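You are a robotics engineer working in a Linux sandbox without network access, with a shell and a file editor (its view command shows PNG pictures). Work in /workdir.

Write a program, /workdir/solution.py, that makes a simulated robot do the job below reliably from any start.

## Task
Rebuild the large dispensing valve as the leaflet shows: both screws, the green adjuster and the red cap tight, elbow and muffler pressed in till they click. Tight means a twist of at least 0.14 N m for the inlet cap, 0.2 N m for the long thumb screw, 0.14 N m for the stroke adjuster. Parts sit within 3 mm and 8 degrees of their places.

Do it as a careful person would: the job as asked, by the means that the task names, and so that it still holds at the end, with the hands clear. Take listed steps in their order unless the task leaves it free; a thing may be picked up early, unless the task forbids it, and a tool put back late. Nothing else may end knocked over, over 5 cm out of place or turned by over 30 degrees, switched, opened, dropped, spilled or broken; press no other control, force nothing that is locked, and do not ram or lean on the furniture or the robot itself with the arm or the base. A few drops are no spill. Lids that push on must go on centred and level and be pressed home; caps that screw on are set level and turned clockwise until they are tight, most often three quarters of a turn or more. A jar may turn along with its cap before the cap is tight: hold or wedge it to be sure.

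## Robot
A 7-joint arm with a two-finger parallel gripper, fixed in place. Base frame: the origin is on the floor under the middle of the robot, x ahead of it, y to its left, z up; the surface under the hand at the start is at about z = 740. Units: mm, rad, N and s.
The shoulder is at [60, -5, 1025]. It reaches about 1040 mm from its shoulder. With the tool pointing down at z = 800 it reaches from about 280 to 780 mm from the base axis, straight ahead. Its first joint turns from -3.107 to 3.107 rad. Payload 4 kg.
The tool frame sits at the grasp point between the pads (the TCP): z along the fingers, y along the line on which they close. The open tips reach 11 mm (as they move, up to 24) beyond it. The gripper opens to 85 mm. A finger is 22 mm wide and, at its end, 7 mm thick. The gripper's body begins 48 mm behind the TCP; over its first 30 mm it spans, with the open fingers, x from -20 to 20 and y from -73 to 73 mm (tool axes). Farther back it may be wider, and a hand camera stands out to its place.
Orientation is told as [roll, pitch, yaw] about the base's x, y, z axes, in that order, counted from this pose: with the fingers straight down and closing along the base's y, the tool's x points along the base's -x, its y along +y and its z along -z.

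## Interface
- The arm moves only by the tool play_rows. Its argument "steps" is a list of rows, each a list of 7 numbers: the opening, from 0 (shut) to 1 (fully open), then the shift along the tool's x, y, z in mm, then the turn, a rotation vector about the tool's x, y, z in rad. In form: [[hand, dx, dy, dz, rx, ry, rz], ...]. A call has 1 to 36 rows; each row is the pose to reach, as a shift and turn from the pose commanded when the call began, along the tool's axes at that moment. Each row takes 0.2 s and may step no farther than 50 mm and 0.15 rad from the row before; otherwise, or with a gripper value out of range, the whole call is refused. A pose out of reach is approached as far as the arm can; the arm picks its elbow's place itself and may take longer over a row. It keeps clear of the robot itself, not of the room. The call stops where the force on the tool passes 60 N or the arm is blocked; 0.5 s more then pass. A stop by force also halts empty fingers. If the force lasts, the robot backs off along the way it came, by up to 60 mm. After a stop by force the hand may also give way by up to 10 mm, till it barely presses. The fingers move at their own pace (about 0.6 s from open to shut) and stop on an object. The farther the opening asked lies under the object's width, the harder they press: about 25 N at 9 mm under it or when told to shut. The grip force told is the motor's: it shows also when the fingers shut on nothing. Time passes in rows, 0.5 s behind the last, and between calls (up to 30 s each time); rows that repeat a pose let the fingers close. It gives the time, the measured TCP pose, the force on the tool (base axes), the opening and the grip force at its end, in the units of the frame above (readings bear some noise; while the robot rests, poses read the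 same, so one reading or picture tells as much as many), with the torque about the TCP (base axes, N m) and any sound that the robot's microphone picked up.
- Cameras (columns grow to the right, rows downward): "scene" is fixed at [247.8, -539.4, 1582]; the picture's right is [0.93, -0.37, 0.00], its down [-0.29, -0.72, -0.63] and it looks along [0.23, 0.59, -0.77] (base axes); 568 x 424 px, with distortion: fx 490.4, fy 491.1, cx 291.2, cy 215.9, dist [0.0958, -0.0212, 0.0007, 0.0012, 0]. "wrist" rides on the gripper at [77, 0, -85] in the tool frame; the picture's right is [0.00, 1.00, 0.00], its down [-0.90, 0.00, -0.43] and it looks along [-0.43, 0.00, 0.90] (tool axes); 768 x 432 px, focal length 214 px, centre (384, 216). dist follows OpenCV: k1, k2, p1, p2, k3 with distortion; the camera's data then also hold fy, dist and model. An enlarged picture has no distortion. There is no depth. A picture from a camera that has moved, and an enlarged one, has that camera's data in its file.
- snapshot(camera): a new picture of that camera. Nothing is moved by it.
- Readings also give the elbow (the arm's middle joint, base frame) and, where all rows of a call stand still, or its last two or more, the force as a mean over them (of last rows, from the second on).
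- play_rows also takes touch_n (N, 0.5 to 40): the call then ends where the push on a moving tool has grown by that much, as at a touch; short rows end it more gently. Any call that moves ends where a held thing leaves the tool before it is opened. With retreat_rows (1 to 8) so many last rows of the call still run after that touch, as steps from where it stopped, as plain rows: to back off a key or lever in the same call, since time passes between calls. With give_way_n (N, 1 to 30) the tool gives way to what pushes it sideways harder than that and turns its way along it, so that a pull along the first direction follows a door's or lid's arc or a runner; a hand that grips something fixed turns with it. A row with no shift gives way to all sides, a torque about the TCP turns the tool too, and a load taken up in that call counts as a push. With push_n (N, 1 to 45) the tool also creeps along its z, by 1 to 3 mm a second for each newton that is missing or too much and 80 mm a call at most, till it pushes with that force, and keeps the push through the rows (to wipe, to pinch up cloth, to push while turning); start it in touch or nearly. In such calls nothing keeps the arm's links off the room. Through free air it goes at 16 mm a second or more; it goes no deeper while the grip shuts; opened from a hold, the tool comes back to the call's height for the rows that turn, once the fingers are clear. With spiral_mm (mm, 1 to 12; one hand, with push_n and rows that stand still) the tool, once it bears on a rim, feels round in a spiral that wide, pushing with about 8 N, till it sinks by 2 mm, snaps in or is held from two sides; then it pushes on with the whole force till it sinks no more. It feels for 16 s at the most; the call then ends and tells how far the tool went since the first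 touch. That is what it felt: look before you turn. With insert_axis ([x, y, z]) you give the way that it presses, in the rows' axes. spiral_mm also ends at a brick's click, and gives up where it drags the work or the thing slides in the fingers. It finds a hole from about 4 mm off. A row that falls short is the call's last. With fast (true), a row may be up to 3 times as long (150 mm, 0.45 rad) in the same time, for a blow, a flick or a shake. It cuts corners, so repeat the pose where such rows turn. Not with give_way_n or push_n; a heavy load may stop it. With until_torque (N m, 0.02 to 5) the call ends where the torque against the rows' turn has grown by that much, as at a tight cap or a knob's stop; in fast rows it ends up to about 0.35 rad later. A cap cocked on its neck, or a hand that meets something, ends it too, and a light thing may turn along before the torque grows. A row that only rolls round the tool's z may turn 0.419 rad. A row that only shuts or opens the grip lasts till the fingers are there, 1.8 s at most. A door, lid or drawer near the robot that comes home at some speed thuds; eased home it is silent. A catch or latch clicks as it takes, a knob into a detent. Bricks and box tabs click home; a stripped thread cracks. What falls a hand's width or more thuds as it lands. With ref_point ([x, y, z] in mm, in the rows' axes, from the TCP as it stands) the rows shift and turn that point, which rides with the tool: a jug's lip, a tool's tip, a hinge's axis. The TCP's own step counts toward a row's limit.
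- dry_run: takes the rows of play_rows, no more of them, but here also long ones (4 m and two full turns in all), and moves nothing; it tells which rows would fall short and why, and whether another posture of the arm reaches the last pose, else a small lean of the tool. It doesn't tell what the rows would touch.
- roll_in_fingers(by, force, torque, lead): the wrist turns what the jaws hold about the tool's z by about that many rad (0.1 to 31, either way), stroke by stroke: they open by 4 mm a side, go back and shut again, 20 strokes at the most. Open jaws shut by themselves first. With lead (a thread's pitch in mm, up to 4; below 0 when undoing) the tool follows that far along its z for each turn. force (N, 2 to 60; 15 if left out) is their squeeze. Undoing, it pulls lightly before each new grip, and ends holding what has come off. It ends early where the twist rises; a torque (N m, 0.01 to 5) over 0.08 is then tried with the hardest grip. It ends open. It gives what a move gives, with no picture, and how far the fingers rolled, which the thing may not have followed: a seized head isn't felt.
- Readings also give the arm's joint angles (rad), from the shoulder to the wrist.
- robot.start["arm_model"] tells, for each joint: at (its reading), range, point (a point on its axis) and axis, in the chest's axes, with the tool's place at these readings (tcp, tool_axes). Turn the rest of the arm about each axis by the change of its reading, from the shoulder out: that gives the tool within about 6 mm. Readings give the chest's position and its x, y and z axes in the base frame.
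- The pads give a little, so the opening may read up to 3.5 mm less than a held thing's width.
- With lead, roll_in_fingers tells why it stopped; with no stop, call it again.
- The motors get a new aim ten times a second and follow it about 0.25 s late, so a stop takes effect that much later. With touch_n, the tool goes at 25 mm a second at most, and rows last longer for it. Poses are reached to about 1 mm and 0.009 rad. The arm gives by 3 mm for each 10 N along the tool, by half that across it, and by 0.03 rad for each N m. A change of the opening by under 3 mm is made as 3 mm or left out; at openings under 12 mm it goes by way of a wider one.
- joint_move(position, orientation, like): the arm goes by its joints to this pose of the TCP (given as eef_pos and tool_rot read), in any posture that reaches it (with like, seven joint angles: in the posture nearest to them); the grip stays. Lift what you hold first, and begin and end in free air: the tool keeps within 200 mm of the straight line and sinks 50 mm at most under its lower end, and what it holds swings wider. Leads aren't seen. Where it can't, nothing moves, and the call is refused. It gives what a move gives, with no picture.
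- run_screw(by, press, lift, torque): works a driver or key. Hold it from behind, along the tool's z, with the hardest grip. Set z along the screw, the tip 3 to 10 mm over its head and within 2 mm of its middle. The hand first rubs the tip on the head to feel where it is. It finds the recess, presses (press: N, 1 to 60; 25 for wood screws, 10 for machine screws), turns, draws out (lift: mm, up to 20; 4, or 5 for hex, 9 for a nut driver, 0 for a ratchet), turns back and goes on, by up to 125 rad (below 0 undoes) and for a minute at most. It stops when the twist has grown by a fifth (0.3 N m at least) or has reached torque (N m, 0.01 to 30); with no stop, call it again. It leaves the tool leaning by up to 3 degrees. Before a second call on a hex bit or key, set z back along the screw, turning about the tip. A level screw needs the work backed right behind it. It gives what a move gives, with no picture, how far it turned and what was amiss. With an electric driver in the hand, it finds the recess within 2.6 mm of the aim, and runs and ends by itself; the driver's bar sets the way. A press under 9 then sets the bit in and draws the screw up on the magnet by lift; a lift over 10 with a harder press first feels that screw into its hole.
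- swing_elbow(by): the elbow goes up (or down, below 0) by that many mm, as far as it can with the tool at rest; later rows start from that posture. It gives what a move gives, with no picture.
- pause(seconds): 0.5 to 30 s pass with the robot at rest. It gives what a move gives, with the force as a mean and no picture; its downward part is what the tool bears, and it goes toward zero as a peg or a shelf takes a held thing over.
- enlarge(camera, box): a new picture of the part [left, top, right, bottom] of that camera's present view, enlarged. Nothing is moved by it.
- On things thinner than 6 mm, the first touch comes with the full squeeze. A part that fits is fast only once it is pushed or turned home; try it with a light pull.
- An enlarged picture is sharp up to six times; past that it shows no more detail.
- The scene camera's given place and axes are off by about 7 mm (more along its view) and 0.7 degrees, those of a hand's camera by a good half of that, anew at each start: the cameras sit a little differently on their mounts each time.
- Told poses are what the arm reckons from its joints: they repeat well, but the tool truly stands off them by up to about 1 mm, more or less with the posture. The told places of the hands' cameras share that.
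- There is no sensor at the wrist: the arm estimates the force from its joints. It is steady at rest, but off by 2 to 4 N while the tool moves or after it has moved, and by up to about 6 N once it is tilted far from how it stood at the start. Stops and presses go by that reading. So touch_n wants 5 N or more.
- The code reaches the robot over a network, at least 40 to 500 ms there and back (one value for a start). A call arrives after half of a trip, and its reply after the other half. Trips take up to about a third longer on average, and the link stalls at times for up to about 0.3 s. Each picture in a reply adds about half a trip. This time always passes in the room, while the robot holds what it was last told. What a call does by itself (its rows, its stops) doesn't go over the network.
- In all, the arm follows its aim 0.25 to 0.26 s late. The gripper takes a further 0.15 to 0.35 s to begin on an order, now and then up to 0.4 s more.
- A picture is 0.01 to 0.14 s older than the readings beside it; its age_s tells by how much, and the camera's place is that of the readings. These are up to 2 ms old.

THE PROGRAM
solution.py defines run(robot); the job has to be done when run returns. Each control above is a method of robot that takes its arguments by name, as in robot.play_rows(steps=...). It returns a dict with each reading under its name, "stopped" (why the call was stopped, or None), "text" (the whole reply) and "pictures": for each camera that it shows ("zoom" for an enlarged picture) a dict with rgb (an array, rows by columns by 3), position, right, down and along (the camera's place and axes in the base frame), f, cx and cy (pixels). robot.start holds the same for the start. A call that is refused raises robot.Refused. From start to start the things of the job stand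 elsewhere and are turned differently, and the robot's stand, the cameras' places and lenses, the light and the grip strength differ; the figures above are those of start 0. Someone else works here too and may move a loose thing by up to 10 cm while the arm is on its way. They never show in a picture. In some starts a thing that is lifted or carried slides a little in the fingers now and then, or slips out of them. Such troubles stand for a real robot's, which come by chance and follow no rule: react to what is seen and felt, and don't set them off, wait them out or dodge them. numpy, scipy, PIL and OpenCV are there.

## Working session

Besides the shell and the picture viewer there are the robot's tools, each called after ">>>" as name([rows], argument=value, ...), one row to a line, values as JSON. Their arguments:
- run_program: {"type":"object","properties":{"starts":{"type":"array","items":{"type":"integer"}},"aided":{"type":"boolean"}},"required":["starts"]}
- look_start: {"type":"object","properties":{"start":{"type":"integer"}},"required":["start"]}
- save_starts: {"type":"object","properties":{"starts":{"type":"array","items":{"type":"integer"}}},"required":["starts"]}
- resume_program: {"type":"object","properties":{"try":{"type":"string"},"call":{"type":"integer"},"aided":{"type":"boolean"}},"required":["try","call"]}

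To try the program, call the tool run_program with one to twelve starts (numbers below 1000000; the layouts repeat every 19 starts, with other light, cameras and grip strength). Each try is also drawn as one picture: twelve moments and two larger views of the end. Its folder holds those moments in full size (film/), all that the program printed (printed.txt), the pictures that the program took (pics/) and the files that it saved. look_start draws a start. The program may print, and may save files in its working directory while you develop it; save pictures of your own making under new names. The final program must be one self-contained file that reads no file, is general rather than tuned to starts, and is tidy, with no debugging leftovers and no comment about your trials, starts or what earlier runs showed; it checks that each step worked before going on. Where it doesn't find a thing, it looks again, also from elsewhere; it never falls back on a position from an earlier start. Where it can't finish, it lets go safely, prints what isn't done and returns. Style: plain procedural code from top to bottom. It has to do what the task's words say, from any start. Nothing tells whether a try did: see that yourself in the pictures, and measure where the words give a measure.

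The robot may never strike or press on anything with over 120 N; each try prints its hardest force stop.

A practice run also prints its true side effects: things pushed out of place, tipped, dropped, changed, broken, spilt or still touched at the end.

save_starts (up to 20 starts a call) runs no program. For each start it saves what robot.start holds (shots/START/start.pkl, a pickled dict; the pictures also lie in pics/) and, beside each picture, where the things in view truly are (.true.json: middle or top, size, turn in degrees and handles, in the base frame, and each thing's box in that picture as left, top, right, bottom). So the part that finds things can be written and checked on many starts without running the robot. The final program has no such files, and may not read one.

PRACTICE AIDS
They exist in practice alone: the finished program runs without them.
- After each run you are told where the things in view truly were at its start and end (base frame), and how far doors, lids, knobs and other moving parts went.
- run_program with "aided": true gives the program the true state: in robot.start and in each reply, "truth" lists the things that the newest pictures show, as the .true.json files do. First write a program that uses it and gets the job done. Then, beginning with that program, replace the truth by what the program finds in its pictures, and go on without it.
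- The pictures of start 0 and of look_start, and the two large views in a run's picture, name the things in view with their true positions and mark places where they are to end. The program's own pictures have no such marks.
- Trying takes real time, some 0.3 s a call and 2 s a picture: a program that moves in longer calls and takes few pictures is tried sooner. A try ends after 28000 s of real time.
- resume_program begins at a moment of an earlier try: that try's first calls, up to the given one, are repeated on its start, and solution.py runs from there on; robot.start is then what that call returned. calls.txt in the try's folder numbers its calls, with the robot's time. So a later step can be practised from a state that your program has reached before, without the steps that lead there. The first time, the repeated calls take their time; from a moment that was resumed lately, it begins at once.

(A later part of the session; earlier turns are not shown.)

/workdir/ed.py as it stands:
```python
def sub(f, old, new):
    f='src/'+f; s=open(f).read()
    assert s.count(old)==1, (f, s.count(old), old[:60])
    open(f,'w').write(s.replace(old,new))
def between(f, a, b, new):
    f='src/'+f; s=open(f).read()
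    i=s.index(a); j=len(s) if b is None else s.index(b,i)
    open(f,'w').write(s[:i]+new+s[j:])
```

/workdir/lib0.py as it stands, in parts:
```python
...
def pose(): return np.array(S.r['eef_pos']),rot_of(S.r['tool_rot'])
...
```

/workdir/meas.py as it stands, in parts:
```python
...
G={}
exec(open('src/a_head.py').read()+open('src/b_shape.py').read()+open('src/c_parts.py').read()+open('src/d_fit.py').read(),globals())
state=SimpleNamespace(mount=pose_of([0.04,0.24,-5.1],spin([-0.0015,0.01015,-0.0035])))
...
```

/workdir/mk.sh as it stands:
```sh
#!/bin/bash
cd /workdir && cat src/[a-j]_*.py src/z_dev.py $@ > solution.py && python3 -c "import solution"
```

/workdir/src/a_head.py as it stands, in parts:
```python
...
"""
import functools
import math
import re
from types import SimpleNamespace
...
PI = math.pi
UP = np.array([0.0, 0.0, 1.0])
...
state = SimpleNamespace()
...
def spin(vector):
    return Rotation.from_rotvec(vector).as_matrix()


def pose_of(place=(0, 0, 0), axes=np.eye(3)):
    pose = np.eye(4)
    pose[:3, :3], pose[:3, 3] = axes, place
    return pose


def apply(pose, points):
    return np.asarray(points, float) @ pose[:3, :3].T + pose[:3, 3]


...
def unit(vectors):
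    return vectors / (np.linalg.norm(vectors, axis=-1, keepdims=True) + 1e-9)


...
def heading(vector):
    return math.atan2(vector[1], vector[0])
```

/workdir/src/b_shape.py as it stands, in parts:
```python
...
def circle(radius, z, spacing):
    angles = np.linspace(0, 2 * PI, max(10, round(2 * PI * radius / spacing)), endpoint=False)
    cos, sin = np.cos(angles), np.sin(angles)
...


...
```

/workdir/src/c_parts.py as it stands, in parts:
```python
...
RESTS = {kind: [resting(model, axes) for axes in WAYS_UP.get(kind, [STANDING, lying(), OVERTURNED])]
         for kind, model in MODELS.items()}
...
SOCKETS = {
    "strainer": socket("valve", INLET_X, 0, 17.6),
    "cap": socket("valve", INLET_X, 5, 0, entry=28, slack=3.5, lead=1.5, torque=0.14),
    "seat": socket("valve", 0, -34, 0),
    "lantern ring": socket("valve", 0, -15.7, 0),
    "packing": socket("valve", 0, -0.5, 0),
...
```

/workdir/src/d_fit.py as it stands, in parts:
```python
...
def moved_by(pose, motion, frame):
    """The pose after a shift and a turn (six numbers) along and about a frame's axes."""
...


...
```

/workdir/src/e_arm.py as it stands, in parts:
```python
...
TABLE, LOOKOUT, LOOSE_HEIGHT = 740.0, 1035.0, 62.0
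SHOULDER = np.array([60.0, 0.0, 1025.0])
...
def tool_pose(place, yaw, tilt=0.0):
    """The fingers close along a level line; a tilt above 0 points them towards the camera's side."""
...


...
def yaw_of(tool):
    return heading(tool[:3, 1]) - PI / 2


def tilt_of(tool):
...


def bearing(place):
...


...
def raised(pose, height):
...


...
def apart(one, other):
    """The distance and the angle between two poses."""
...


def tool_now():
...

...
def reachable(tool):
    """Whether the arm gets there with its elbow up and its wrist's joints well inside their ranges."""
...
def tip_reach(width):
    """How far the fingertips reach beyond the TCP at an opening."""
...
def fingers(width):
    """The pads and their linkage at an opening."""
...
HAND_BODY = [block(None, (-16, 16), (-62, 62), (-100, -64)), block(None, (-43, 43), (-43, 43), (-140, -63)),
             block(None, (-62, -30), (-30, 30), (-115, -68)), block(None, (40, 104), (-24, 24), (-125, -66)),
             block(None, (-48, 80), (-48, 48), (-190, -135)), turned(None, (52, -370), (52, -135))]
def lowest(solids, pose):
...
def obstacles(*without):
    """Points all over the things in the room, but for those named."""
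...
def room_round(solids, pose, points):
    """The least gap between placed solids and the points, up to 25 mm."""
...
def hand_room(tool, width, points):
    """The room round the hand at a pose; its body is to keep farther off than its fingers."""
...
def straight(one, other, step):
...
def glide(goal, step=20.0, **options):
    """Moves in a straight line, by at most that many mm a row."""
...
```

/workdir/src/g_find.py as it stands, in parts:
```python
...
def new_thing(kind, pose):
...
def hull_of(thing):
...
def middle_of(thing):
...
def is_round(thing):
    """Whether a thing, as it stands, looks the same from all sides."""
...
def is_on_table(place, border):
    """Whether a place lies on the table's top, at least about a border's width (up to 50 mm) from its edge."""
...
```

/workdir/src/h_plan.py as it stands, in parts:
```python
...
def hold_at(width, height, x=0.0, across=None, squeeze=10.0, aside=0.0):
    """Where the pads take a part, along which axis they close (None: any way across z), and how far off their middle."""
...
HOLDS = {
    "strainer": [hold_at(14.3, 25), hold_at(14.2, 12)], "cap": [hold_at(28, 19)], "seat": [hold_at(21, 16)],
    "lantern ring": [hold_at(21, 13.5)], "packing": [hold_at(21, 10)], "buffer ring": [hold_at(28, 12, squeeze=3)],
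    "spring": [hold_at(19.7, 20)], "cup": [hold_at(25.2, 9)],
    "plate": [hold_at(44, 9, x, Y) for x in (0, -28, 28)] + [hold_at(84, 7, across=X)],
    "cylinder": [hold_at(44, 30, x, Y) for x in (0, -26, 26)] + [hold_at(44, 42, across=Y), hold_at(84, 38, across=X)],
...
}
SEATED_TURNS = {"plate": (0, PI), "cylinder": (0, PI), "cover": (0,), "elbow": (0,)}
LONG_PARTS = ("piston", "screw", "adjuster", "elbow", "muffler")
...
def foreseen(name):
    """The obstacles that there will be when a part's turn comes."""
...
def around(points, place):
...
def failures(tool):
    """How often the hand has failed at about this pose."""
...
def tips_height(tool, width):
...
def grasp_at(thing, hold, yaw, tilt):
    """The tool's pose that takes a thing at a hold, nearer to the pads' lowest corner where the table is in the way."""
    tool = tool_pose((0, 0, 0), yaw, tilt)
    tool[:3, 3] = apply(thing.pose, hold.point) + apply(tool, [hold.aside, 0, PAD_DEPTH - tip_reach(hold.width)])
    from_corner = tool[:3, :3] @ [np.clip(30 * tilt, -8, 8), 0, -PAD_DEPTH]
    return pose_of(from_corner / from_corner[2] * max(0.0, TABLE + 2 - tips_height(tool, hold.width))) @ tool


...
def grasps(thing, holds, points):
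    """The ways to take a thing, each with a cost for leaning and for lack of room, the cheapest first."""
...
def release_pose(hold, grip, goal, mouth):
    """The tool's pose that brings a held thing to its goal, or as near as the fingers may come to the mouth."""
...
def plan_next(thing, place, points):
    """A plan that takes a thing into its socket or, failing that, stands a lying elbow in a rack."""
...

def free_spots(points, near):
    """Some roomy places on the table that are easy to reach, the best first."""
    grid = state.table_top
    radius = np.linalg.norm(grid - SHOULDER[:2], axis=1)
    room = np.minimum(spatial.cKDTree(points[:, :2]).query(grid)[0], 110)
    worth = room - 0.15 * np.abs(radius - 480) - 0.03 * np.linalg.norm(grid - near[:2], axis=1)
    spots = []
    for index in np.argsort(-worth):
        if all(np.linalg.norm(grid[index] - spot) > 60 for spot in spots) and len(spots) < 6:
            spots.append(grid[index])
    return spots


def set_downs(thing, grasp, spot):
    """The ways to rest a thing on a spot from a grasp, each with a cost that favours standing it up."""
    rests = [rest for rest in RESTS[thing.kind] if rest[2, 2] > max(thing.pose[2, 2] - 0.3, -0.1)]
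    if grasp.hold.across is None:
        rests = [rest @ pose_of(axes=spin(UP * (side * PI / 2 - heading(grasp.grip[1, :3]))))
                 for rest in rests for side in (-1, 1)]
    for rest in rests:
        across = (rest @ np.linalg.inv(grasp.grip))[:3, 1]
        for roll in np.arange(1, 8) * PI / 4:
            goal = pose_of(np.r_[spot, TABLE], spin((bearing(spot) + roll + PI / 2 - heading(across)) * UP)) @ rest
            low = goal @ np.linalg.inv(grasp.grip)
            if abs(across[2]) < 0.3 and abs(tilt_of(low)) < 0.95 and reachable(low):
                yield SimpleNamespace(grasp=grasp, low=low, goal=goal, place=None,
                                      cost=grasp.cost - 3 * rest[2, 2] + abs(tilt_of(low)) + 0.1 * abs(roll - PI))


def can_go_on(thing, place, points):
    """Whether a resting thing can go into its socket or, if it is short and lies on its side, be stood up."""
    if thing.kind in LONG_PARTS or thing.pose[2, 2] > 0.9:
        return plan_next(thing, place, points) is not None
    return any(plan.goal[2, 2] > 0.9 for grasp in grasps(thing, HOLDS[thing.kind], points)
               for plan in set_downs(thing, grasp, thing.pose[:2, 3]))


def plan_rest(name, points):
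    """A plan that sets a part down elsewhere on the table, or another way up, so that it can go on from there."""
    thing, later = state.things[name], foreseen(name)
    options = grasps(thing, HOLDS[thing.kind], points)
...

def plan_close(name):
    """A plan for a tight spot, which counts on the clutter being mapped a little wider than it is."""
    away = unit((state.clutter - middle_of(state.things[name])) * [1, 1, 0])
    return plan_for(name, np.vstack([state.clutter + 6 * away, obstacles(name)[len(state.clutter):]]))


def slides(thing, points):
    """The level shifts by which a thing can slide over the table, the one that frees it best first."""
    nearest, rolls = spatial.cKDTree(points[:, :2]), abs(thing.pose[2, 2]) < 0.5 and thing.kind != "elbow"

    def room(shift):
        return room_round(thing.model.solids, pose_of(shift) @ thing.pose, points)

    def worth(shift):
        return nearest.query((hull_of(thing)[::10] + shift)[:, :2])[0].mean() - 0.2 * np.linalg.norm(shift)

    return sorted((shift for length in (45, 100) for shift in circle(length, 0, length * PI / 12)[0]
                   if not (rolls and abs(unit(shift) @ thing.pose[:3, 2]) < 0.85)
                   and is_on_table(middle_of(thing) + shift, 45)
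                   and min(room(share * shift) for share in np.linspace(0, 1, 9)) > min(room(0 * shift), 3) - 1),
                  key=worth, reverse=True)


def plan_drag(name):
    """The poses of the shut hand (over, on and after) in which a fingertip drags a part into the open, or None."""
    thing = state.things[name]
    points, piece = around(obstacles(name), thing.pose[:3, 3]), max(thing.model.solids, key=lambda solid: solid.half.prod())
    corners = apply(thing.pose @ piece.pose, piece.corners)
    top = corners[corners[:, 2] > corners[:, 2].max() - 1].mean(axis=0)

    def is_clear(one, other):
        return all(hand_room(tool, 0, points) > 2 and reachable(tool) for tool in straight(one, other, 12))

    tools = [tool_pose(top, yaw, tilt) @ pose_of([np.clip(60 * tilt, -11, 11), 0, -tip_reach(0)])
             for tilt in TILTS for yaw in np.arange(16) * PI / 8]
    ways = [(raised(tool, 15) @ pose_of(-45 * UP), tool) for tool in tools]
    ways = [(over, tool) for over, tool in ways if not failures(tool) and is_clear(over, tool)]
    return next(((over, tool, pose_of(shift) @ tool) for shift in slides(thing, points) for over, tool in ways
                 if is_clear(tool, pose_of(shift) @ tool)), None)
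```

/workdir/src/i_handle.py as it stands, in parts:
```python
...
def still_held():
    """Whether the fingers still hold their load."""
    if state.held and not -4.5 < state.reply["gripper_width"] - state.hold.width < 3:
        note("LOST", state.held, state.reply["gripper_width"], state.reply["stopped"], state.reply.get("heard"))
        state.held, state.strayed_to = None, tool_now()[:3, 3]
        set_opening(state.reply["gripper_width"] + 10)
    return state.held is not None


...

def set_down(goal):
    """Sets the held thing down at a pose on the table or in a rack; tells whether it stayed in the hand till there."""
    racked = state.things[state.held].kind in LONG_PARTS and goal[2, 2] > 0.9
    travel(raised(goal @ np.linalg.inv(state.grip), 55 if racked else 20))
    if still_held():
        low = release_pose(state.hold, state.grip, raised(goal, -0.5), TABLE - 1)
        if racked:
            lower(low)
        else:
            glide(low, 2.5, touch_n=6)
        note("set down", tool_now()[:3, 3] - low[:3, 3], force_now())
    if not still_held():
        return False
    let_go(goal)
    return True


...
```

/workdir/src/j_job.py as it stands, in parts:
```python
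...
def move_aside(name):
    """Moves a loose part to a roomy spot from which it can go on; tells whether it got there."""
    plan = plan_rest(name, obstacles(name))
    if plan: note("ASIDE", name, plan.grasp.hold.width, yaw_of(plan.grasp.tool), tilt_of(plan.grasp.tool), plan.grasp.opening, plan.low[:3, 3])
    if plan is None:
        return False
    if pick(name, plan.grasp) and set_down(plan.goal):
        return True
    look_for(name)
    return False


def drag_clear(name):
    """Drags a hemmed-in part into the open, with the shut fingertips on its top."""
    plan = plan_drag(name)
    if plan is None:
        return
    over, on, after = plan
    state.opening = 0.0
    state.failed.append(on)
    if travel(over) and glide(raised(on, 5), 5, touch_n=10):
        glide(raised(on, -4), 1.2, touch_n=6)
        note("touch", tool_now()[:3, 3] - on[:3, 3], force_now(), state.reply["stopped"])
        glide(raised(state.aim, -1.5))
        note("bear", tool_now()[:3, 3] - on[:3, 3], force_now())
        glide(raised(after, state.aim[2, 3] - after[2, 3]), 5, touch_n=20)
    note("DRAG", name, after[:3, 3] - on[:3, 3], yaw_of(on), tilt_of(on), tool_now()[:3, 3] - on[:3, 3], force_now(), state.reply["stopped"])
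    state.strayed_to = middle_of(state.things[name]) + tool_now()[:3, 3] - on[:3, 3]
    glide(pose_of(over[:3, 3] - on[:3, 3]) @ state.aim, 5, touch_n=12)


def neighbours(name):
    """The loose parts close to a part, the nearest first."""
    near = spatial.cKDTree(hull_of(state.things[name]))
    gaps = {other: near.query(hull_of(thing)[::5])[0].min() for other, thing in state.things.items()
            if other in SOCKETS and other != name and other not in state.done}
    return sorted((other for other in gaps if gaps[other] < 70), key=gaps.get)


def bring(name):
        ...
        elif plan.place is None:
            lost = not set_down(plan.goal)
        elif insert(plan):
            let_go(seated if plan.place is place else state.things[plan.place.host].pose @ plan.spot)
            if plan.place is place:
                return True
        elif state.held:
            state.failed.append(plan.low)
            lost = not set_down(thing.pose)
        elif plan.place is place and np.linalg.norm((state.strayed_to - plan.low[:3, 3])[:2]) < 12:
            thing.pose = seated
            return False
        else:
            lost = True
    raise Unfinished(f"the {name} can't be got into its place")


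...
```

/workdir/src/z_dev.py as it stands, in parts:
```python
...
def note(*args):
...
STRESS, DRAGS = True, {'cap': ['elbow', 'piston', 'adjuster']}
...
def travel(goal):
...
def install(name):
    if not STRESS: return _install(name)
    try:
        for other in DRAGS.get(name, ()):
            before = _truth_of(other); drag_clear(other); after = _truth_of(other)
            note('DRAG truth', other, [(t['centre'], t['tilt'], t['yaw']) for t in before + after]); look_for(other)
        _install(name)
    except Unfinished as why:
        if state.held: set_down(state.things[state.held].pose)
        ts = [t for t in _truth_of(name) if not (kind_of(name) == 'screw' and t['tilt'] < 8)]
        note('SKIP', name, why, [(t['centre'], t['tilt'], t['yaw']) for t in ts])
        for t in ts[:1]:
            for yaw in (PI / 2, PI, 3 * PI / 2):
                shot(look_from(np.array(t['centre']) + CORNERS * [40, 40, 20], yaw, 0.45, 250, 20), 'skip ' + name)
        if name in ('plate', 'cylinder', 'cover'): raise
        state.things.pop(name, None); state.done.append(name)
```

```bash
cd /workdir
cat > /tmp/e6.py <<'E'
from ed import *
between('h_plan.py','def free_spots(points, near):','def plan_close(name):','''def free_spots(points, near):
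    """Roomy places on the table that are easy to reach, the best first."""
    grid = state.table_top
    radius = np.linalg.norm(grid - SHOULDER[:2], axis=1)
    room = np.minimum(spatial.cKDTree(points[:, :2]).query(grid)[0], 110)
    worth = room - 0.15 * np.abs(radius - 480) - 0.03 * np.linalg.norm(grid - near[:2], axis=1)
    spots = []
    for index in np.argsort(-worth):
        if len(spots) < 24 and room[index] > 35 and all(np.linalg.norm(grid[index] - spot) > 55 for spot in spots):
            spots.append(grid[index])
    return spots


def leaning(model, rest, grip):
    """A thing's pose on the edge of its foot, so that the hand leans less and the thing still settles into its rest."""
    low, points = rest @ np.linalg.inv(grip), apply(rest, model.hull)
    way, middle, foot = unit(low[:3, 2] * [1, 1, 0]), points.mean(axis=0), points[points[:, 2] < 0.3]
    edge = foot[(foot @ way).argmax()]
    angle = min(0.4 * math.atan2((edge - middle) @ way, middle[2]), math.acos(np.clip(-low[2, 2], -1, 1)))
    return moved_by(rest, np.r_[0, 0, 0, angle * np.cross(UP, way)], pose_of(edge))


def set_downs(thing, options, rests, spots):
    """The ways to bring a thing from one of some grasps into one of some rests on a spot, the cheapest first."""
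    grips, plans = {}, []
    for grasp in options:
        axes = grasp.grip[:3, 2] if grasp.hold.across is None else grasp.grip[:3, :3].ravel()
        grips.setdefault((id(grasp.hold), *np.round(axes, 2)), grasp)
    for grasp in grips.values():
        sides = [0] if grasp.hold.across is not None else np.array([-PI / 2, PI / 2]) - heading(grasp.grip[1, :3])
        for rest in (rest @ pose_of(axes=spin(side * UP)) for rest in rests for side in sides):
            release = leaning(thing.model, rest, grasp.grip) if rest[2, 2] > thing.pose[2, 2] + 0.3 else rest
            tool = release @ np.linalg.inv(grasp.grip)
            if abs(tool[2, 1]) > 0.3 or abs(tilt_of(tool)) > 0.95 or lowest(HAND_BODY, tool) < 6:
                continue
            for rank, spot in enumerate(spots):
                for roll in np.arange(2, 15) * PI / 8:
                    there = pose_of(np.r_[spot, TABLE], spin((bearing(spot) + roll - yaw_of(tool)) * UP))
                    plans.append(SimpleNamespace(grasp=grasp, low=there @ tool, release=there @ release, goal=there @ rest,
                                                 place=None, rank=rank,
                                                 cost=grasp.cost + abs(tilt_of(tool)) + 0.1 * (abs(roll - PI) + rank)))
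    return sorted(plans, key=lambda plan: plan.cost)


def has_room(thing, plan, points):
    """Whether the hand and the thing fit where a plan sets it down."""
    return (reachable(plan.low) and hand_room(plan.low, plan.grasp.hold.width + 8, points) > 5
            and room_round(thing.model.solids, plan.goal, points) > 10)


def plan_turn(thing, points):
    """A plan that brings a fallen thing a quarter of a turn nearer to standing upright, or None."""
    rests = [rest for rest in RESTS[thing.kind] if 0.3 < rest[2, 2] - thing.pose[2, 2] < 1.4]
    if not rests:
        return None
    plans = set_downs(thing, grasps(thing, HOLDS[thing.kind], points), rests, free_spots(points, thing.pose[:3, 3]))
    return next((plan for plan in plans if has_room(thing, plan, points)), None)


def plan_onward(thing, place, points):
    return plan_next(thing, place, points) or plan_turn(thing, points)


def plan_rest(name, points):
    """A plan that sets a part down elsewhere on the table, so that it can go on from there; or None."""
    thing, later, tried = state.things[name], foreseen(name), []
    rests = [rest for rest in RESTS[thing.kind] if abs(rest[2, 2] - thing.pose[2, 2]) < 0.45]
    spots = free_spots(np.vstack([points, later]), thing.pose[:3, 3])[:10]
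    for plan in set_downs(thing, grasps(thing, HOLDS[thing.kind], points), rests, spots):
        if len(tried) < 40 and not any(plan.rank == other.rank and (is_round(thing) or apart(plan.goal, other.goal)[1] < 0.7)
                                       for other in tried) and has_room(thing, plan, points):
            tried.append(plan)
            if plan_onward(new_thing(thing.kind, plan.goal), SOCKETS[name], later):
                return plan
    return None


def plan_for(name, points):
    return plan_onward(state.things[name], SOCKETS[name], points) or plan_rest(name, points)


''')
sub('h_plan.py','''SEATED_TURNS =''','''for kind, length in (("strainer", 28), ("cap", 30), ("seat", 18), ("lantern ring", 15), ("packing", 12),
                     ("buffer ring", 12), ("spring", 26), ("cup", 11), ("adjuster", 52)):
    HOLDS[kind] += [hold_at(length, length / 2, across=UP, squeeze=4, aside=by) for by in (0, 6, -6)]
SEATED_TURNS =''')
between('h_plan.py','def slides(thing, points):',None,'''def slides(thing, points):
    """The level shifts by which a thing can slide over the table, the one that frees it best first."""
    nearest = spatial.cKDTree(points[:, :2])

    def room(shift):
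        return room_round(thing.model.solids, pose_of(shift) @ thing.pose, points)

    def worth(shift):
        return nearest.query((hull_of(thing)[::10] + shift)[:, :2])[0].mean() - 0.2 * np.linalg.norm(shift)

    return sorted((shift for length in (45, 100) for shift in circle(length, 0, length * PI / 12)[0]
                   if is_on_table(middle_of(thing) + shift, 45)
                   and min(room(share * shift) for share in np.linspace(0, 1, 9)) > min(room(0 * shift), 2) - 1),
                  key=worth, reverse=True)


def pushing_poses(thing, shift):
    """Poses of the shut hand, just behind a thing's stoutest piece, from which to push it along a level shift."""
    own, piece = hull_of(thing)[::2], max(thing.model.solids, key=lambda solid: solid.half.prod())
    middle, top = apply(thing.pose @ piece.pose, piece.middle), own[:, 2].max()
    for tilt, yaw, aside, height in itertools.product((0, 0.35, -0.35, 0.65, -0.65), heading(shift) + np.arange(4) * PI / 2,
                                                      (0, 8, -8), (TABLE + 3, max(TABLE + 8.5, top - 6))):
        tool = tool_pose(middle, yaw, tilt) @ pose_of([aside, 0, -tip_reach(0)])
        tool = raised(tool, height - tips_height(tool, 0))
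        if room_round(fingers(0).solids[::4], tool, own) < -1.5:
            while room_round(fingers(0).solids, tool, own) < 3:
                tool = pose_of(-4 * unit(shift)) @ tool
            yield tool


def plan_push(name):
    """The hand's poses (over, behind and after) for a push that gets a hemmed-in part into the open, or None."""
    thing = state.things[name]
    points = around(obstacles(name), thing.pose[:3, 3])
    for shift in slides(thing, points):
        for tool in pushing_poses(thing, shift):
            over, after = raised(tool, 20) @ pose_of(-40 * UP), pose_of(shift) @ tool
            if not failures(tool) and all(hand_room(step, 0, points) > 1.5 and reachable(step)
                                          for step in [tool] + straight(tool, after, 12) + straight(tool, over, 12)):
                return over, tool, after
    return None
''')
sub('a_head.py','import functools\n','import functools\nimport itertools\n')
between('j_job.py','def drag_clear(name):','def neighbours','''def push_clear(name):
    """Pushes a hemmed-in part into the open with the shut fingertips."""
    plan = plan_push(name)
    if plan is None:
        return
    over, behind, after = plan
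    state.opening = 0.0
    state.failed.append(behind)
    if travel(over) and glide(behind, 5, touch_n=10):
        glide(after, 5, touch_n=12)
    note("PUSH", name, after[:3, 3] - behind[:3, 3], yaw_of(behind), tilt_of(behind), tool_now()[:3, 3] - behind[:3, 3], state.reply["stopped"])
    state.strayed_to = middle_of(state.things[name]) + tool_now()[:3, 3] - behind[:3, 3]
    glide(pose_of(over[:3, 3] - behind[:3, 3]) @ state.aim, 5, touch_n=12)


''')
sub('j_job.py','                drag_clear(name)','                push_clear(name)')
s=open('src/z_dev.py').read().replace("'DRAG'","'PUSH'").replace('drag_clear','push_clear').replace("'DRAG truth'","'PUSH truth'"); open('src/z_dev.py','w').write(s)
s=open('t_push.py').read().replace("plan_drag","plan_push"); open('t_push.py','w').write(s)
sub('i_handle.py','''not -4.5 < state.reply["gripper_width"] - state.hold.width < 3:''','''not -min(4.5, 0.7 * state.hold.squeeze) < state.reply["gripper_width"] - state.hold.width < 3:''')
sub('i_handle.py','''def set_down(goal):
    """Sets the held thing down at a pose on the table or in a rack; tells whether it stayed in the hand till there."""
    racked = state.things[state.held].kind in LONG_PARTS and goal[2, 2] > 0.9
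    travel(raised(goal @ np.linalg.inv(state.grip), 55 if racked else 20))
    if still_held():
        low = release_pose(state.hold, state.grip, raised(goal, -0.5), TABLE - 1)''','''def set_down(release, goal):
    """Sets the held thing down, on the table or in a rack, in a pose from which it settles at a goal.

    Tells whether it stayed in the hand till there.
    """
    racked = state.things[state.held].kind in LONG_PARTS and goal[2, 2] > 0.9
    travel(raised(release @ np.linalg.inv(state.grip), 55 if racked else 20))
    if still_held():
        low = release_pose(state.hold, state.grip, raised(release, -0.5), TABLE - 1)''')
s=open('src/j_job.py').read()
s=s.replace('set_down(plan.goal)','set_down(plan.release, plan.goal)').replace('set_down(thing.pose)','set_down(thing.pose, thing.pose)').replace('''    if state.held:
        set_down(state.things[state.held].pose)''','''    if state.held:
        set_down(state.things[state.held].pose, state.things[state.held].pose)''')
open('src/j_job.py','w').write(s)
sub('z_dev.py','set_down(state.things[state.held].pose)','set_down(*[state.things[state.held].pose] * 2)')
sub('h_plan.py','''    return pose_of(from_corner / from_corner[2] * max(0.0, TABLE + 2 - tips_height(tool, hold.width))) @ tool''','''    lift = max(0.0, lowest(thing.model.solids, thing.pose) + 2 - tips_height(tool, hold.width))
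    return pose_of(from_corner / from_corner[2] * lift) @ tool''')
sub('h_plan.py','where the table is in the way.','where the floor under it is in the way.')
E
PYTHONPATH=. python3 /tmp/e6.py; ./mk.sh; python3 t_push.py; cat t_plan.py
```

```text
028_start89 valve [618.  80. 812.] rel [  70. -234.  -62.] axis [-0.08 -0.99  0.09]
  push (array([-12.,  43.,   0.]), array([ 683., -203.,  784.]), -2.88, 0.0) 2s 17s
  push (array([-50., -87.,   0.]), array([ 681., -110.,  784.]), -3.67, 0.0) 3s 4s
  plan 24.8 0.5 0s
028_start85 valve [618. -69. 812.] rel [ 11. -72. -65.] axis [ 0.84 -0.54 -0.  ]
  push None 5s 45s
028_start87 valve [518.  30. 812.] rel [ 23. -78. -65.] axis [ 0.84 -0.55  0.  ]
  push None 5s 42s
from t_rooms import *
import time
def desc(plan,kind):
    g=plan.grasp; k=[h is g.hold for h in HOLDS[kind]].index(True)
    return 'h%d t%.2f o%.0f c%.1f'%(k,tilt_of(g.tool),g.opening-g.hold.width,g.cost)
def aside(name,out,at):
    plan=plan_rest(name,obstacles(name))
    if plan: state.things[name].pose=plan.goal; out.append('ASIDE@%s %s(%s)'%(at,name,desc(plan,kind_of(name))))
    return bool(plan)
def whole(verbose=False):
    out=[]; state.done=[]
    hem=[n for n in SOCKETS if not plan_for(n,foreseen(n))]
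    for name,place in SOCKETS.items():
        txt=''
        hem=[o for o in hem if o!=name and not aside(o,out,name)]
        for k in range(5):
            th=state.things[name]
            plan=plan_for(name,obstacles(name))
            if not plan:
                plan=plan_close(name); txt+=' CLOSE'
            if plan is None:
                if any(aside(o,out,name) for o in neighbours(name)): continue
                txt+=' NONE'; break
            d=desc(plan,th.kind)
            if plan.place is None: th.pose=plan.goal; txt+=' rest(%s)'%d
            elif plan.place is not place: th.pose=state.things[plan.place.host].pose@plan.spot; txt+=' rack(%s)'%d
            else:
                if plan.grasp.cost>1.6: txt+=' in(%s,%.2f)'%(d,tilt_of(plan.low))
                break
        th.pose=home_of(name); state.done.append(name)
        if txt: out.append(name+txt)
    return out
if __name__=='__main__':
  for a in sys.argv[1].split(','):
    load_room(int(a)); t0=time.time(); out=whole()
    print(a,'%.0fs'%(time.time()-t0),'; '.join(out),flush=True)
```

```bash
cd /workdir && cat mk.sh && wc -l src/* && cat src/a_head.py src/b_shape.py src/c_parts.py
```

```text
#!/bin/bash
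cd /workdir && cat src/[a-j]_*.py src/z_dev.py $@ > solution.py && python3 -c "import solution"
    52 src/a_head.py
   123 src/b_shape.py
   126 src/c_parts.py
   169 src/d_fit.py
   254 src/e_arm.py
   114 src/f_look.py
   378 src/g_find.py
   275 src/h_plan.py
   203 src/i_handle.py
   233 src/j_job.py
   111 src/old_i_job.txt
    99 src/z_dev.py
  2137 total
"""Rebuilds the large dispensing valve as its leaflet shows.

Lengths are in mm and angles in rad, in the robot's base frame. A pose is a 4 x 4 matrix.
"""
import functools
import itertools
import math
import re
from types import SimpleNamespace

import cv2
import numpy as np
from scipy import ndimage, optimize, spatial
from scipy.spatial.transform import Rotation

PI = math.pi
UP = np.array([0.0, 0.0, 1.0])
CORNERS = np.stack(np.meshgrid(*[[-1, 1]] * 3), -1).reshape(-1, 3)
state = SimpleNamespace()


# ---------------------------------------------------------------- poses

def spin(vector):
    return Rotation.from_rotvec(vector).as_matrix()


def pose_of(place=(0, 0, 0), axes=np.eye(3)):
    pose = np.eye(4)
    pose[:3, :3], pose[:3, 3] = axes, place
    return pose


def apply(pose, points):
    return np.asarray(points, float) @ pose[:3, :3].T + pose[:3, 3]


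def unapply(pose, points):
    return (np.asarray(points, float) - pose[:3, 3]) @ pose[:3, :3]


def unit(vectors):
    return vectors / (np.linalg.norm(vectors, axis=-1, keepdims=True) + 1e-9)


def wrap(angle):
    return (angle + PI) % (2 * PI) - PI


def heading(vector):
    return math.atan2(vector[1], vector[0])


# ---------------------------------------------------------------- shapes

def turned(colour, *profile, at=(0, 0, 0), axes=np.eye(3)):
    """A solid of revolution; its profile lists (radius, height) from the bottom up."""
    radii, heights = np.array(profile, float).T
    return SimpleNamespace(colour=colour, radii=radii, heights=heights, pose=pose_of(at, axes),
                           half=np.array([radii.max(), radii.max(), np.ptp(heights) / 2]),
                           middle=np.array([0, 0, (heights[0] + heights[-1]) / 2]),
                           corners=np.vstack([circle(radius, z, 5)[0] for radius, z in profile]))


def block(colour, xs, ys, zs):
    limits = np.array([xs, ys, zs], float)
    return SimpleNamespace(colour=colour, radii=None, pose=pose_of(limits.mean(axis=1)),
                           half=np.ptp(limits, axis=1) / 2, middle=np.zeros(3),
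                           corners=CORNERS * np.ptp(limits, axis=1) / 2)


def hole(x, y, z, radius, chamfer=0.0, depth=None, colour=None, facing=1):
    """The mouth of a hole in a face that looks up (or down); colour is what shows inside it."""
    depth = chamfer if depth is None else depth
    rims = [(radius + chamfer, z)] + ([(radius, z - facing * depth)] if chamfer else [])
    return SimpleNamespace(at=np.array([x, y, z], float), rims=rims, colour=colour, facing=facing)


def circle(radius, z, spacing):
    angles = np.linspace(0, 2 * PI, max(10, round(2 * PI * radius / spacing)), endpoint=False)
    cos, sin = np.cos(angles), np.sin(angles)
    return np.c_[radius * cos, radius * sin, 0 * cos + z], np.c_[-sin, cos, 0 * cos]


def line(start, end, spacing):
    count = max(1, round(np.linalg.norm(end - start) / spacing))
    points = start + (np.arange(count)[:, None] + 0.5) / count * (end - start)
    return points, np.tile(unit(end - start), (count, 1))


def gap_to(solid, points):
    """Distance of points (in the shape's frame) from a solid; below 0 inside it."""
    local = unapply(solid.pose, points)
    if solid.radii is None:
        over = np.abs(local) - solid.half
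    else:
        radius = np.interp(local[..., 2], solid.heights + 1e-6 * np.arange(len(solid.heights)), solid.radii)
        over = np.stack([np.hypot(local[..., 0], local[..., 1]) - radius,
                         np.abs(local[..., 2] - solid.middle[2]) - solid.half[2]], -1)
    return np.linalg.norm(np.maximum(over, 0), axis=-1) + np.minimum(over.max(axis=-1), 0)


def skin_of(solid, spacing):
    """Points spread over a solid's surface."""
    if solid.radii is None:
        faces = []
        for axis in range(3):
            ticks = [line(-solid.half[[k]], solid.half[[k]], spacing)[0][:, 0] for k in range(3)]
            ticks[axis] = [-solid.half[axis], solid.half[axis]]
            faces.append(np.stack(np.meshgrid(*ticks), -1).reshape(-1, 3))
    else:
        corners = np.c_[np.r_[0, solid.radii, 0], np.r_[solid.heights[0], solid.heights, solid.heights[-1]]]
        faces = [circle(radius, z, spacing)[0] for a, b in zip(corners, corners[1:])
                 if np.linalg.norm(b - a) > 1.5 for radius, z in line(a, b, spacing)[0]]
    return apply(solid.pose, np.vstack(faces))


def shape(solids, holes=(), spacing=1.5):
    """A thing's model: its solids, the points along its edges, and coloured points on its skin."""
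    edges, lifts, skin, colours = [], [], [], []
    for solid in solids:
        if solid.radii is None:
            own = [line(a, b, spacing) for a in solid.corners for b in solid.corners
                   if (b > a).sum() == 1 == (a != b).sum()]
        else:
            own = [circle(radius, z, spacing) for radius, z in zip(solid.radii, solid.heights)]
        edges += [(apply(solid.pose, points), along @ solid.pose[:3, :3].T) for points, along in own]
        lifts += [0 * points for points, _ in own]
        skin.append(skin_of(solid, 1.6 * spacing))
        colours += [solid.colour] * len(skin[-1])
    skin, colours = np.vstack(skin), np.array(colours, object)
    for mouth in holes:
        for radius, z in mouth.rims:
            points, along = circle(radius, z, min(spacing, 1.5))
            edges.append((points + mouth.at * [1, 1, 0], along))
            lifts.append(0 * points + UP * (mouth.at[2] - z))
        within = np.linalg.norm((skin - mouth.at) * [1, 1, 20], axis=1) < mouth.rims[0][0] + 0.3
        colours[within] = mouth.colour
    points, along = (np.vstack(column) for column in zip(*edges))
    painted = np.array([colour is not None for colour in colours])
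    return SimpleNamespace(solids=solids, holes=holes, spacing=spacing, points=points, along=along,
                           probes=points + np.vstack(lifts), skin=skin[painted], colours=colours[painted],
                           hull=np.vstack([skin, points]))


def in_sight(model, points, eye, holes=()):
    """Which points (in the model's frame) the model doesn't hide from the eye; it may look down some holes."""
    steps = np.array([0.7, 1.5, 2.5, 4, 6, 9, 13, 18, 24, 32, 42, 55, 70, 90, 115])[:, None, None]
    rays = points + steps * unit(eye - points)
    gaps = np.min([gap_to(solid, rays) for solid in model.solids], axis=0)
    for mouth in holes:
        gaps = np.maximum(gaps, mouth.rims[-1][0] - np.linalg.norm((rays - mouth.at)[..., :2], axis=-1))
    return gaps.min(axis=0) > -0.08


def outline(model, eye):
    """The points and directions of all edges and contours that show from the eye (model's frame)."""
    found, probes = [(model.points, model.along)], [model.probes]
    for solid in model.solids:
        if solid.radii is None:
            continue
        local = unapply(solid.pose, eye)
        for r0, r1, z0, z1 in zip(solid.radii, solid.radii[1:], solid.heights, solid.heights[1:]):
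            cos = (r0 + (r1 - r0) * (local[2] - z0) / max(z1 - z0, 1e-6)) / max(np.hypot(*local[:2]), 1e-6)
            if z1 - z0 < 2.5 or abs(cos) > 0.95:
                continue
            for angle in heading(local) + np.array([-1, 1]) * math.acos(cos):
                out = np.array([math.cos(angle), math.sin(angle), 0])
                ends = apply(solid.pose, [r0 * out + z0 * UP, r1 * out + z1 * UP])
                found.append(line(*ends, 0.7 * model.spacing))
                probes.append(found[-1][0])
    points, along = (np.vstack(column) for column in zip(*found))
    shown = in_sight(model, np.vstack(probes), eye)
    return points[shown], along[shown]


# ---------------------------------------------------------------- the things of the job
# A part's frame has its origin under its foot and z up, as the part sits in the finished valve.
# The valve's frame has its origin in the mouth of the bore, and x towards the inlet.

def ring(colour, radius, height, *holes):
    return shape([turned(colour, (radius - 1, 0), (radius, 1), (radius, height - 1), (radius - 1, height))], holes, 1.0)


def through(height, radius, chamfer, colour=None):
    return hole(0, 0, height, radius, chamfer, colour=colour), hole(0, 0, 0, radius, chamfer, facing=-1)


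def pair(x, z, radius, chamfer):
    return [hole(side * x, 0, z, radius, chamfer) for side in (-1, 1)]


def dowels(foot, top):
    return [turned(None, (2.4, foot), (2.4, top - 1), (1.4, top), at=(side * 23, 0, 0)) for side in (-1, 1)]


def rack(height, holes):
    tabs = [block("white", (side * 84 - 6, side * 84 + 6), (-15, 15), (0, 2)) for side in (-1, 1)]
    bolts = [turned(None, (4.2, 2), (4.2, 6), at=(side * 84, 0, 0)) for side in (-1, 1)]
    return shape([block("white", (-78, 78), (-15, 15), (0, height))] + tabs + bolts,
                 [hole(x, 0, height, radius, 0.9) for x, radius in holes], 2.5)


SIDEWAYS = spin([0, PI / 2, 0])
VALVE_HEIGHT, INLET_X, SCREW_X, BLUE_X, RED_X = 72.0, 83.0, 35.0, -70.0, -100.0
MODELS = {
    "valve": shape(
        [block("dark", (-60, 115.5), (-42, 42), (-72, -65.5)), block("metal", (-42, 100), (-22, 22), (-40, 0)),
         turned("brass", (10.2, 0), (10.2, 17.6), at=(INLET_X, 0, 0))] + dowels(0, 22)
        + [turned(None, (4.2, -65.5), (4.2, -60.5), at=(x, y, 0)) for x in (-49, 104.5) for y in (-31.2, 31.2)],
        [hole(0, 0, 0, 11, 1), hole(INLET_X, 0, 17.6, 8.1)] + pair(SCREW_X, 0, 3.3, 0.75), 2.5),
    "low rack": rack(19, [(-60, 4.2), (0, 3.2), (60, 4.2)]),
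    "tall rack": rack(44, [(-62, 3.3), (0, 3.2), (62, 3.3)]),
    "strainer": shape([turned("slate", (6.2, 0), (7.1, 1), (7.1, 24)), turned("brass", (7.2, 24), (7.2, 28))],
                      [hole(0, 0, 28, 4.9, colour="metal")], 1.0),
    "cap": shape([turned("red", (14, 0), (14, 28.8), (12.8, 30))], [hole(0, 0, 0, 10.5, colour="red", facing=-1)], 1.2),
    "seat": ring("slate", 10.5, 18, hole(0, 0, 18, 3.4, 2.9, 3.3, "dark"), hole(0, 0, 0, 3.3, facing=-1)),
    "lantern ring": ring("brass", 10.5, 15, *through(15, 3.4, 1.5)),
    "packing": ring("white", 10.5, 12, *through(12, 3.3, 1.5)),
    "plate": shape([block("tan", (-42, 42), (-22, 22), (0, 12))],
                   [hole(0, 0, 12, 11, 0.9)] + pair(23, 12, 2.8, 0.6) + pair(SCREW_X, 12, 3.4, 0.6), 2.0),
    "cylinder": shape([block("metal", (-42, 42), (-22, 22), (0, 46))] + dowels(46, 54),
                      [hole(0, 0, 46, 15, 1.1, colour="metal")] + pair(SCREW_X, 46, 3.4, 0.8), 2.0),
    "buffer ring": ring("orange", 14, 12, *through(12, 7.8, 0.5)),
    "piston": shape(
        [turned("metal", (0.6, 0), (2.95, 4.7), (2.95, 56)),
         turned("metal", (13.6, 56), (14.6, 57), (14.6, 59.7), (14.6, 65.3), (14.6, 68), (13.6, 69)),
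         turned("metal", (7, 69), (7, 92.8), (5.8, 94))], (), 1.5),
    "spring": shape([turned("blue", (9.85, 1.2), (9.85, 24.8))],
                    [hole(0, 0, 24.8, 7.6), hole(0, 0, 1.2, 7.6, facing=-1)], 1.0),
    "cup": shape([turned("yellow", (12.6, 0), (12.6, 9.9), (11.4, 11))],
                 [hole(0, 0, 0, 10.3, colour="yellow", facing=-1)], 1.0),
    "cover": shape(
        [block("dark", (-42, 42), (-22, 22), (0, 26)), block("dark", (-112, -42), (-22, 22), (0, 12)),
         turned("metal", (8.7, 26), (8.7, 31))]
        + [turned(None, (radius, 12), (radius, 22), at=(x, 0, 0)) for x, radius in ((BLUE_X, 7.5), (RED_X, 8.5))]
        + [turned("blue", (6.7, 24.5), (6.7, 27), at=(BLUE_X, 0, 0)),
           turned("red", (7.7, 24.5), (7.7, 27), at=(RED_X, 0, 0))],
        [hole(0, 0, 31, 4.1, 1.1), hole(BLUE_X, 0, 27, 2.9, 0.7), hole(RED_X, 0, 27, 3.9, 0.7)]
        + pair(SCREW_X, 26, 3.4, 1.1), 2.0),
    "screw": shape([turned("metal", (2.2, 0), (2.95, 1), (2.95, 93)), turned("metal", (6, 93), (6, 105)),
                    turned("metal", (12.2, 105), (12.2, 118.2), (11.4, 119))], (), 1.5),
    "adjuster": shape([turned("metal", (2.9, 0), (3.85, 1), (3.85, 9.3)), turned("metal", (7.05, 9.3), (7.05, 37.2)),
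                       turned("green", (14.1, 37.2), (14.1, 51), (13.1, 52))], (), 1.2),
    "elbow": shape([turned("metal", (2.2, 0), (3, 1), (3, 13)), turned("blue", (6.5, 13), (6.5, 35.8), (5.3, 37)),
                    turned("blue", (5.5, 0), (5.5, 16), at=(0, 0, 30.3), axes=SIDEWAYS),
                    turned("metal", (4.9, 16), (4.9, 18.9), at=(0, 0, 30.3), axes=SIDEWAYS)], (), 1.0),
    "muffler": shape([turned("dark", (3.1, 0), (3.9, 1), (3.9, 13)), turned("dark", (8.85, 13), (8.85, 20)),
                      turned("white", (8.55, 20), (8.55, 45), (6.6, 47))], (), 1.2),
}


def resting(model, axes):
    """The pose in which a thing that is turned so rests on z = 0, with its middle over the origin."""
    points = model.hull @ axes.T
    return pose_of(-np.r_[(points.min(axis=0) + points.max(axis=0))[:2] / 2, points[:, 2].min()], axes)


def lying(slope=0.0, roll=0.0):
    return spin([0, PI / 2 - slope, 0]) @ spin(roll * UP)


STANDING, OVERTURNED = np.eye(3), spin([0, PI, 0])
WAYS_UP = {"piston": [lying(), lying(-0.29)], "screw": [lying(0.089)], "adjuster": [lying(0.245), OVERTURNED],
           "elbow": [lying(roll=PI / 2), lying(roll=-PI / 2)], "muffler": [lying(), OVERTURNED],
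           **dict.fromkeys(["lantern ring", "packing", "buffer ring", "spring"], [STANDING, lying()]),
           **dict.fromkeys(["plate", "cylinder", "cover", "valve", "low rack", "tall rack"], [STANDING])}
RESTS = {kind: [resting(model, axes) for axes in WAYS_UP.get(kind, [STANDING, lying(), OVERTURNED])]
         for kind, model in MODELS.items()}
HOVER, SEATED = 14.0, 4.5


def socket(host, x, seat, mouth, entry=None, turn=0.0, slack=0.0, lead=0.0, torque=0.0):
    """A place on a host, x along it, with the heights (in its frame) of the seated foot, the rim and the way in.

    A thread (with its lead, and the torque that makes it tight) or a catch first holds the foot up by the slack.
    """
    return SimpleNamespace(host=host, pose=pose_of((x, 0, seat), spin(turn * UP)), mouth=mouth, slack=slack,
                           rise=(mouth if entry is None else entry) - seat + HOVER, lead=lead, torque=torque)


# The parts in the leaflet's order.
SOCKETS = {
    "strainer": socket("valve", INLET_X, 0, 17.6),
    "cap": socket("valve", INLET_X, 5, 0, entry=28, slack=3.5, lead=1.5, torque=0.14),
    "seat": socket("valve", 0, -34, 0),
    "lantern ring": socket("valve", 0, -15.7, 0),
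    "packing": socket("valve", 0, -0.5, 0),
    "plate": socket("valve", 0, 0, 0, entry=22),
    "cylinder": socket("plate", 0, 12, 12, entry=22),
    "buffer ring": socket("cylinder", 0, 8, 46),
    "piston": socket("cylinder", 0, -35.5, 46, entry=54),
    "spring": socket("cylinder", 0, 33.5, 46, entry=60),
    "cup": socket("cylinder", 0, 54, 46, entry=61),
    "cover": socket("cylinder", 0, 46, 46, entry=66),
    "first screw": socket("cover", SCREW_X, -66.7, 26, slack=7.2, lead=1.0, torque=0.2),
    "second screw": socket("cover", -SCREW_X, -66.7, 26, slack=7.2, lead=1.0, torque=0.2),
    "adjuster": socket("cover", 0, 21.3, 31, slack=3.7, lead=1.0, torque=0.14),
    "elbow": socket("cover", BLUE_X, 14.2, 27, turn=-PI / 2, slack=1.0),
    "muffler": socket("cover", RED_X, 14.2, 27, slack=1.0),
}
```

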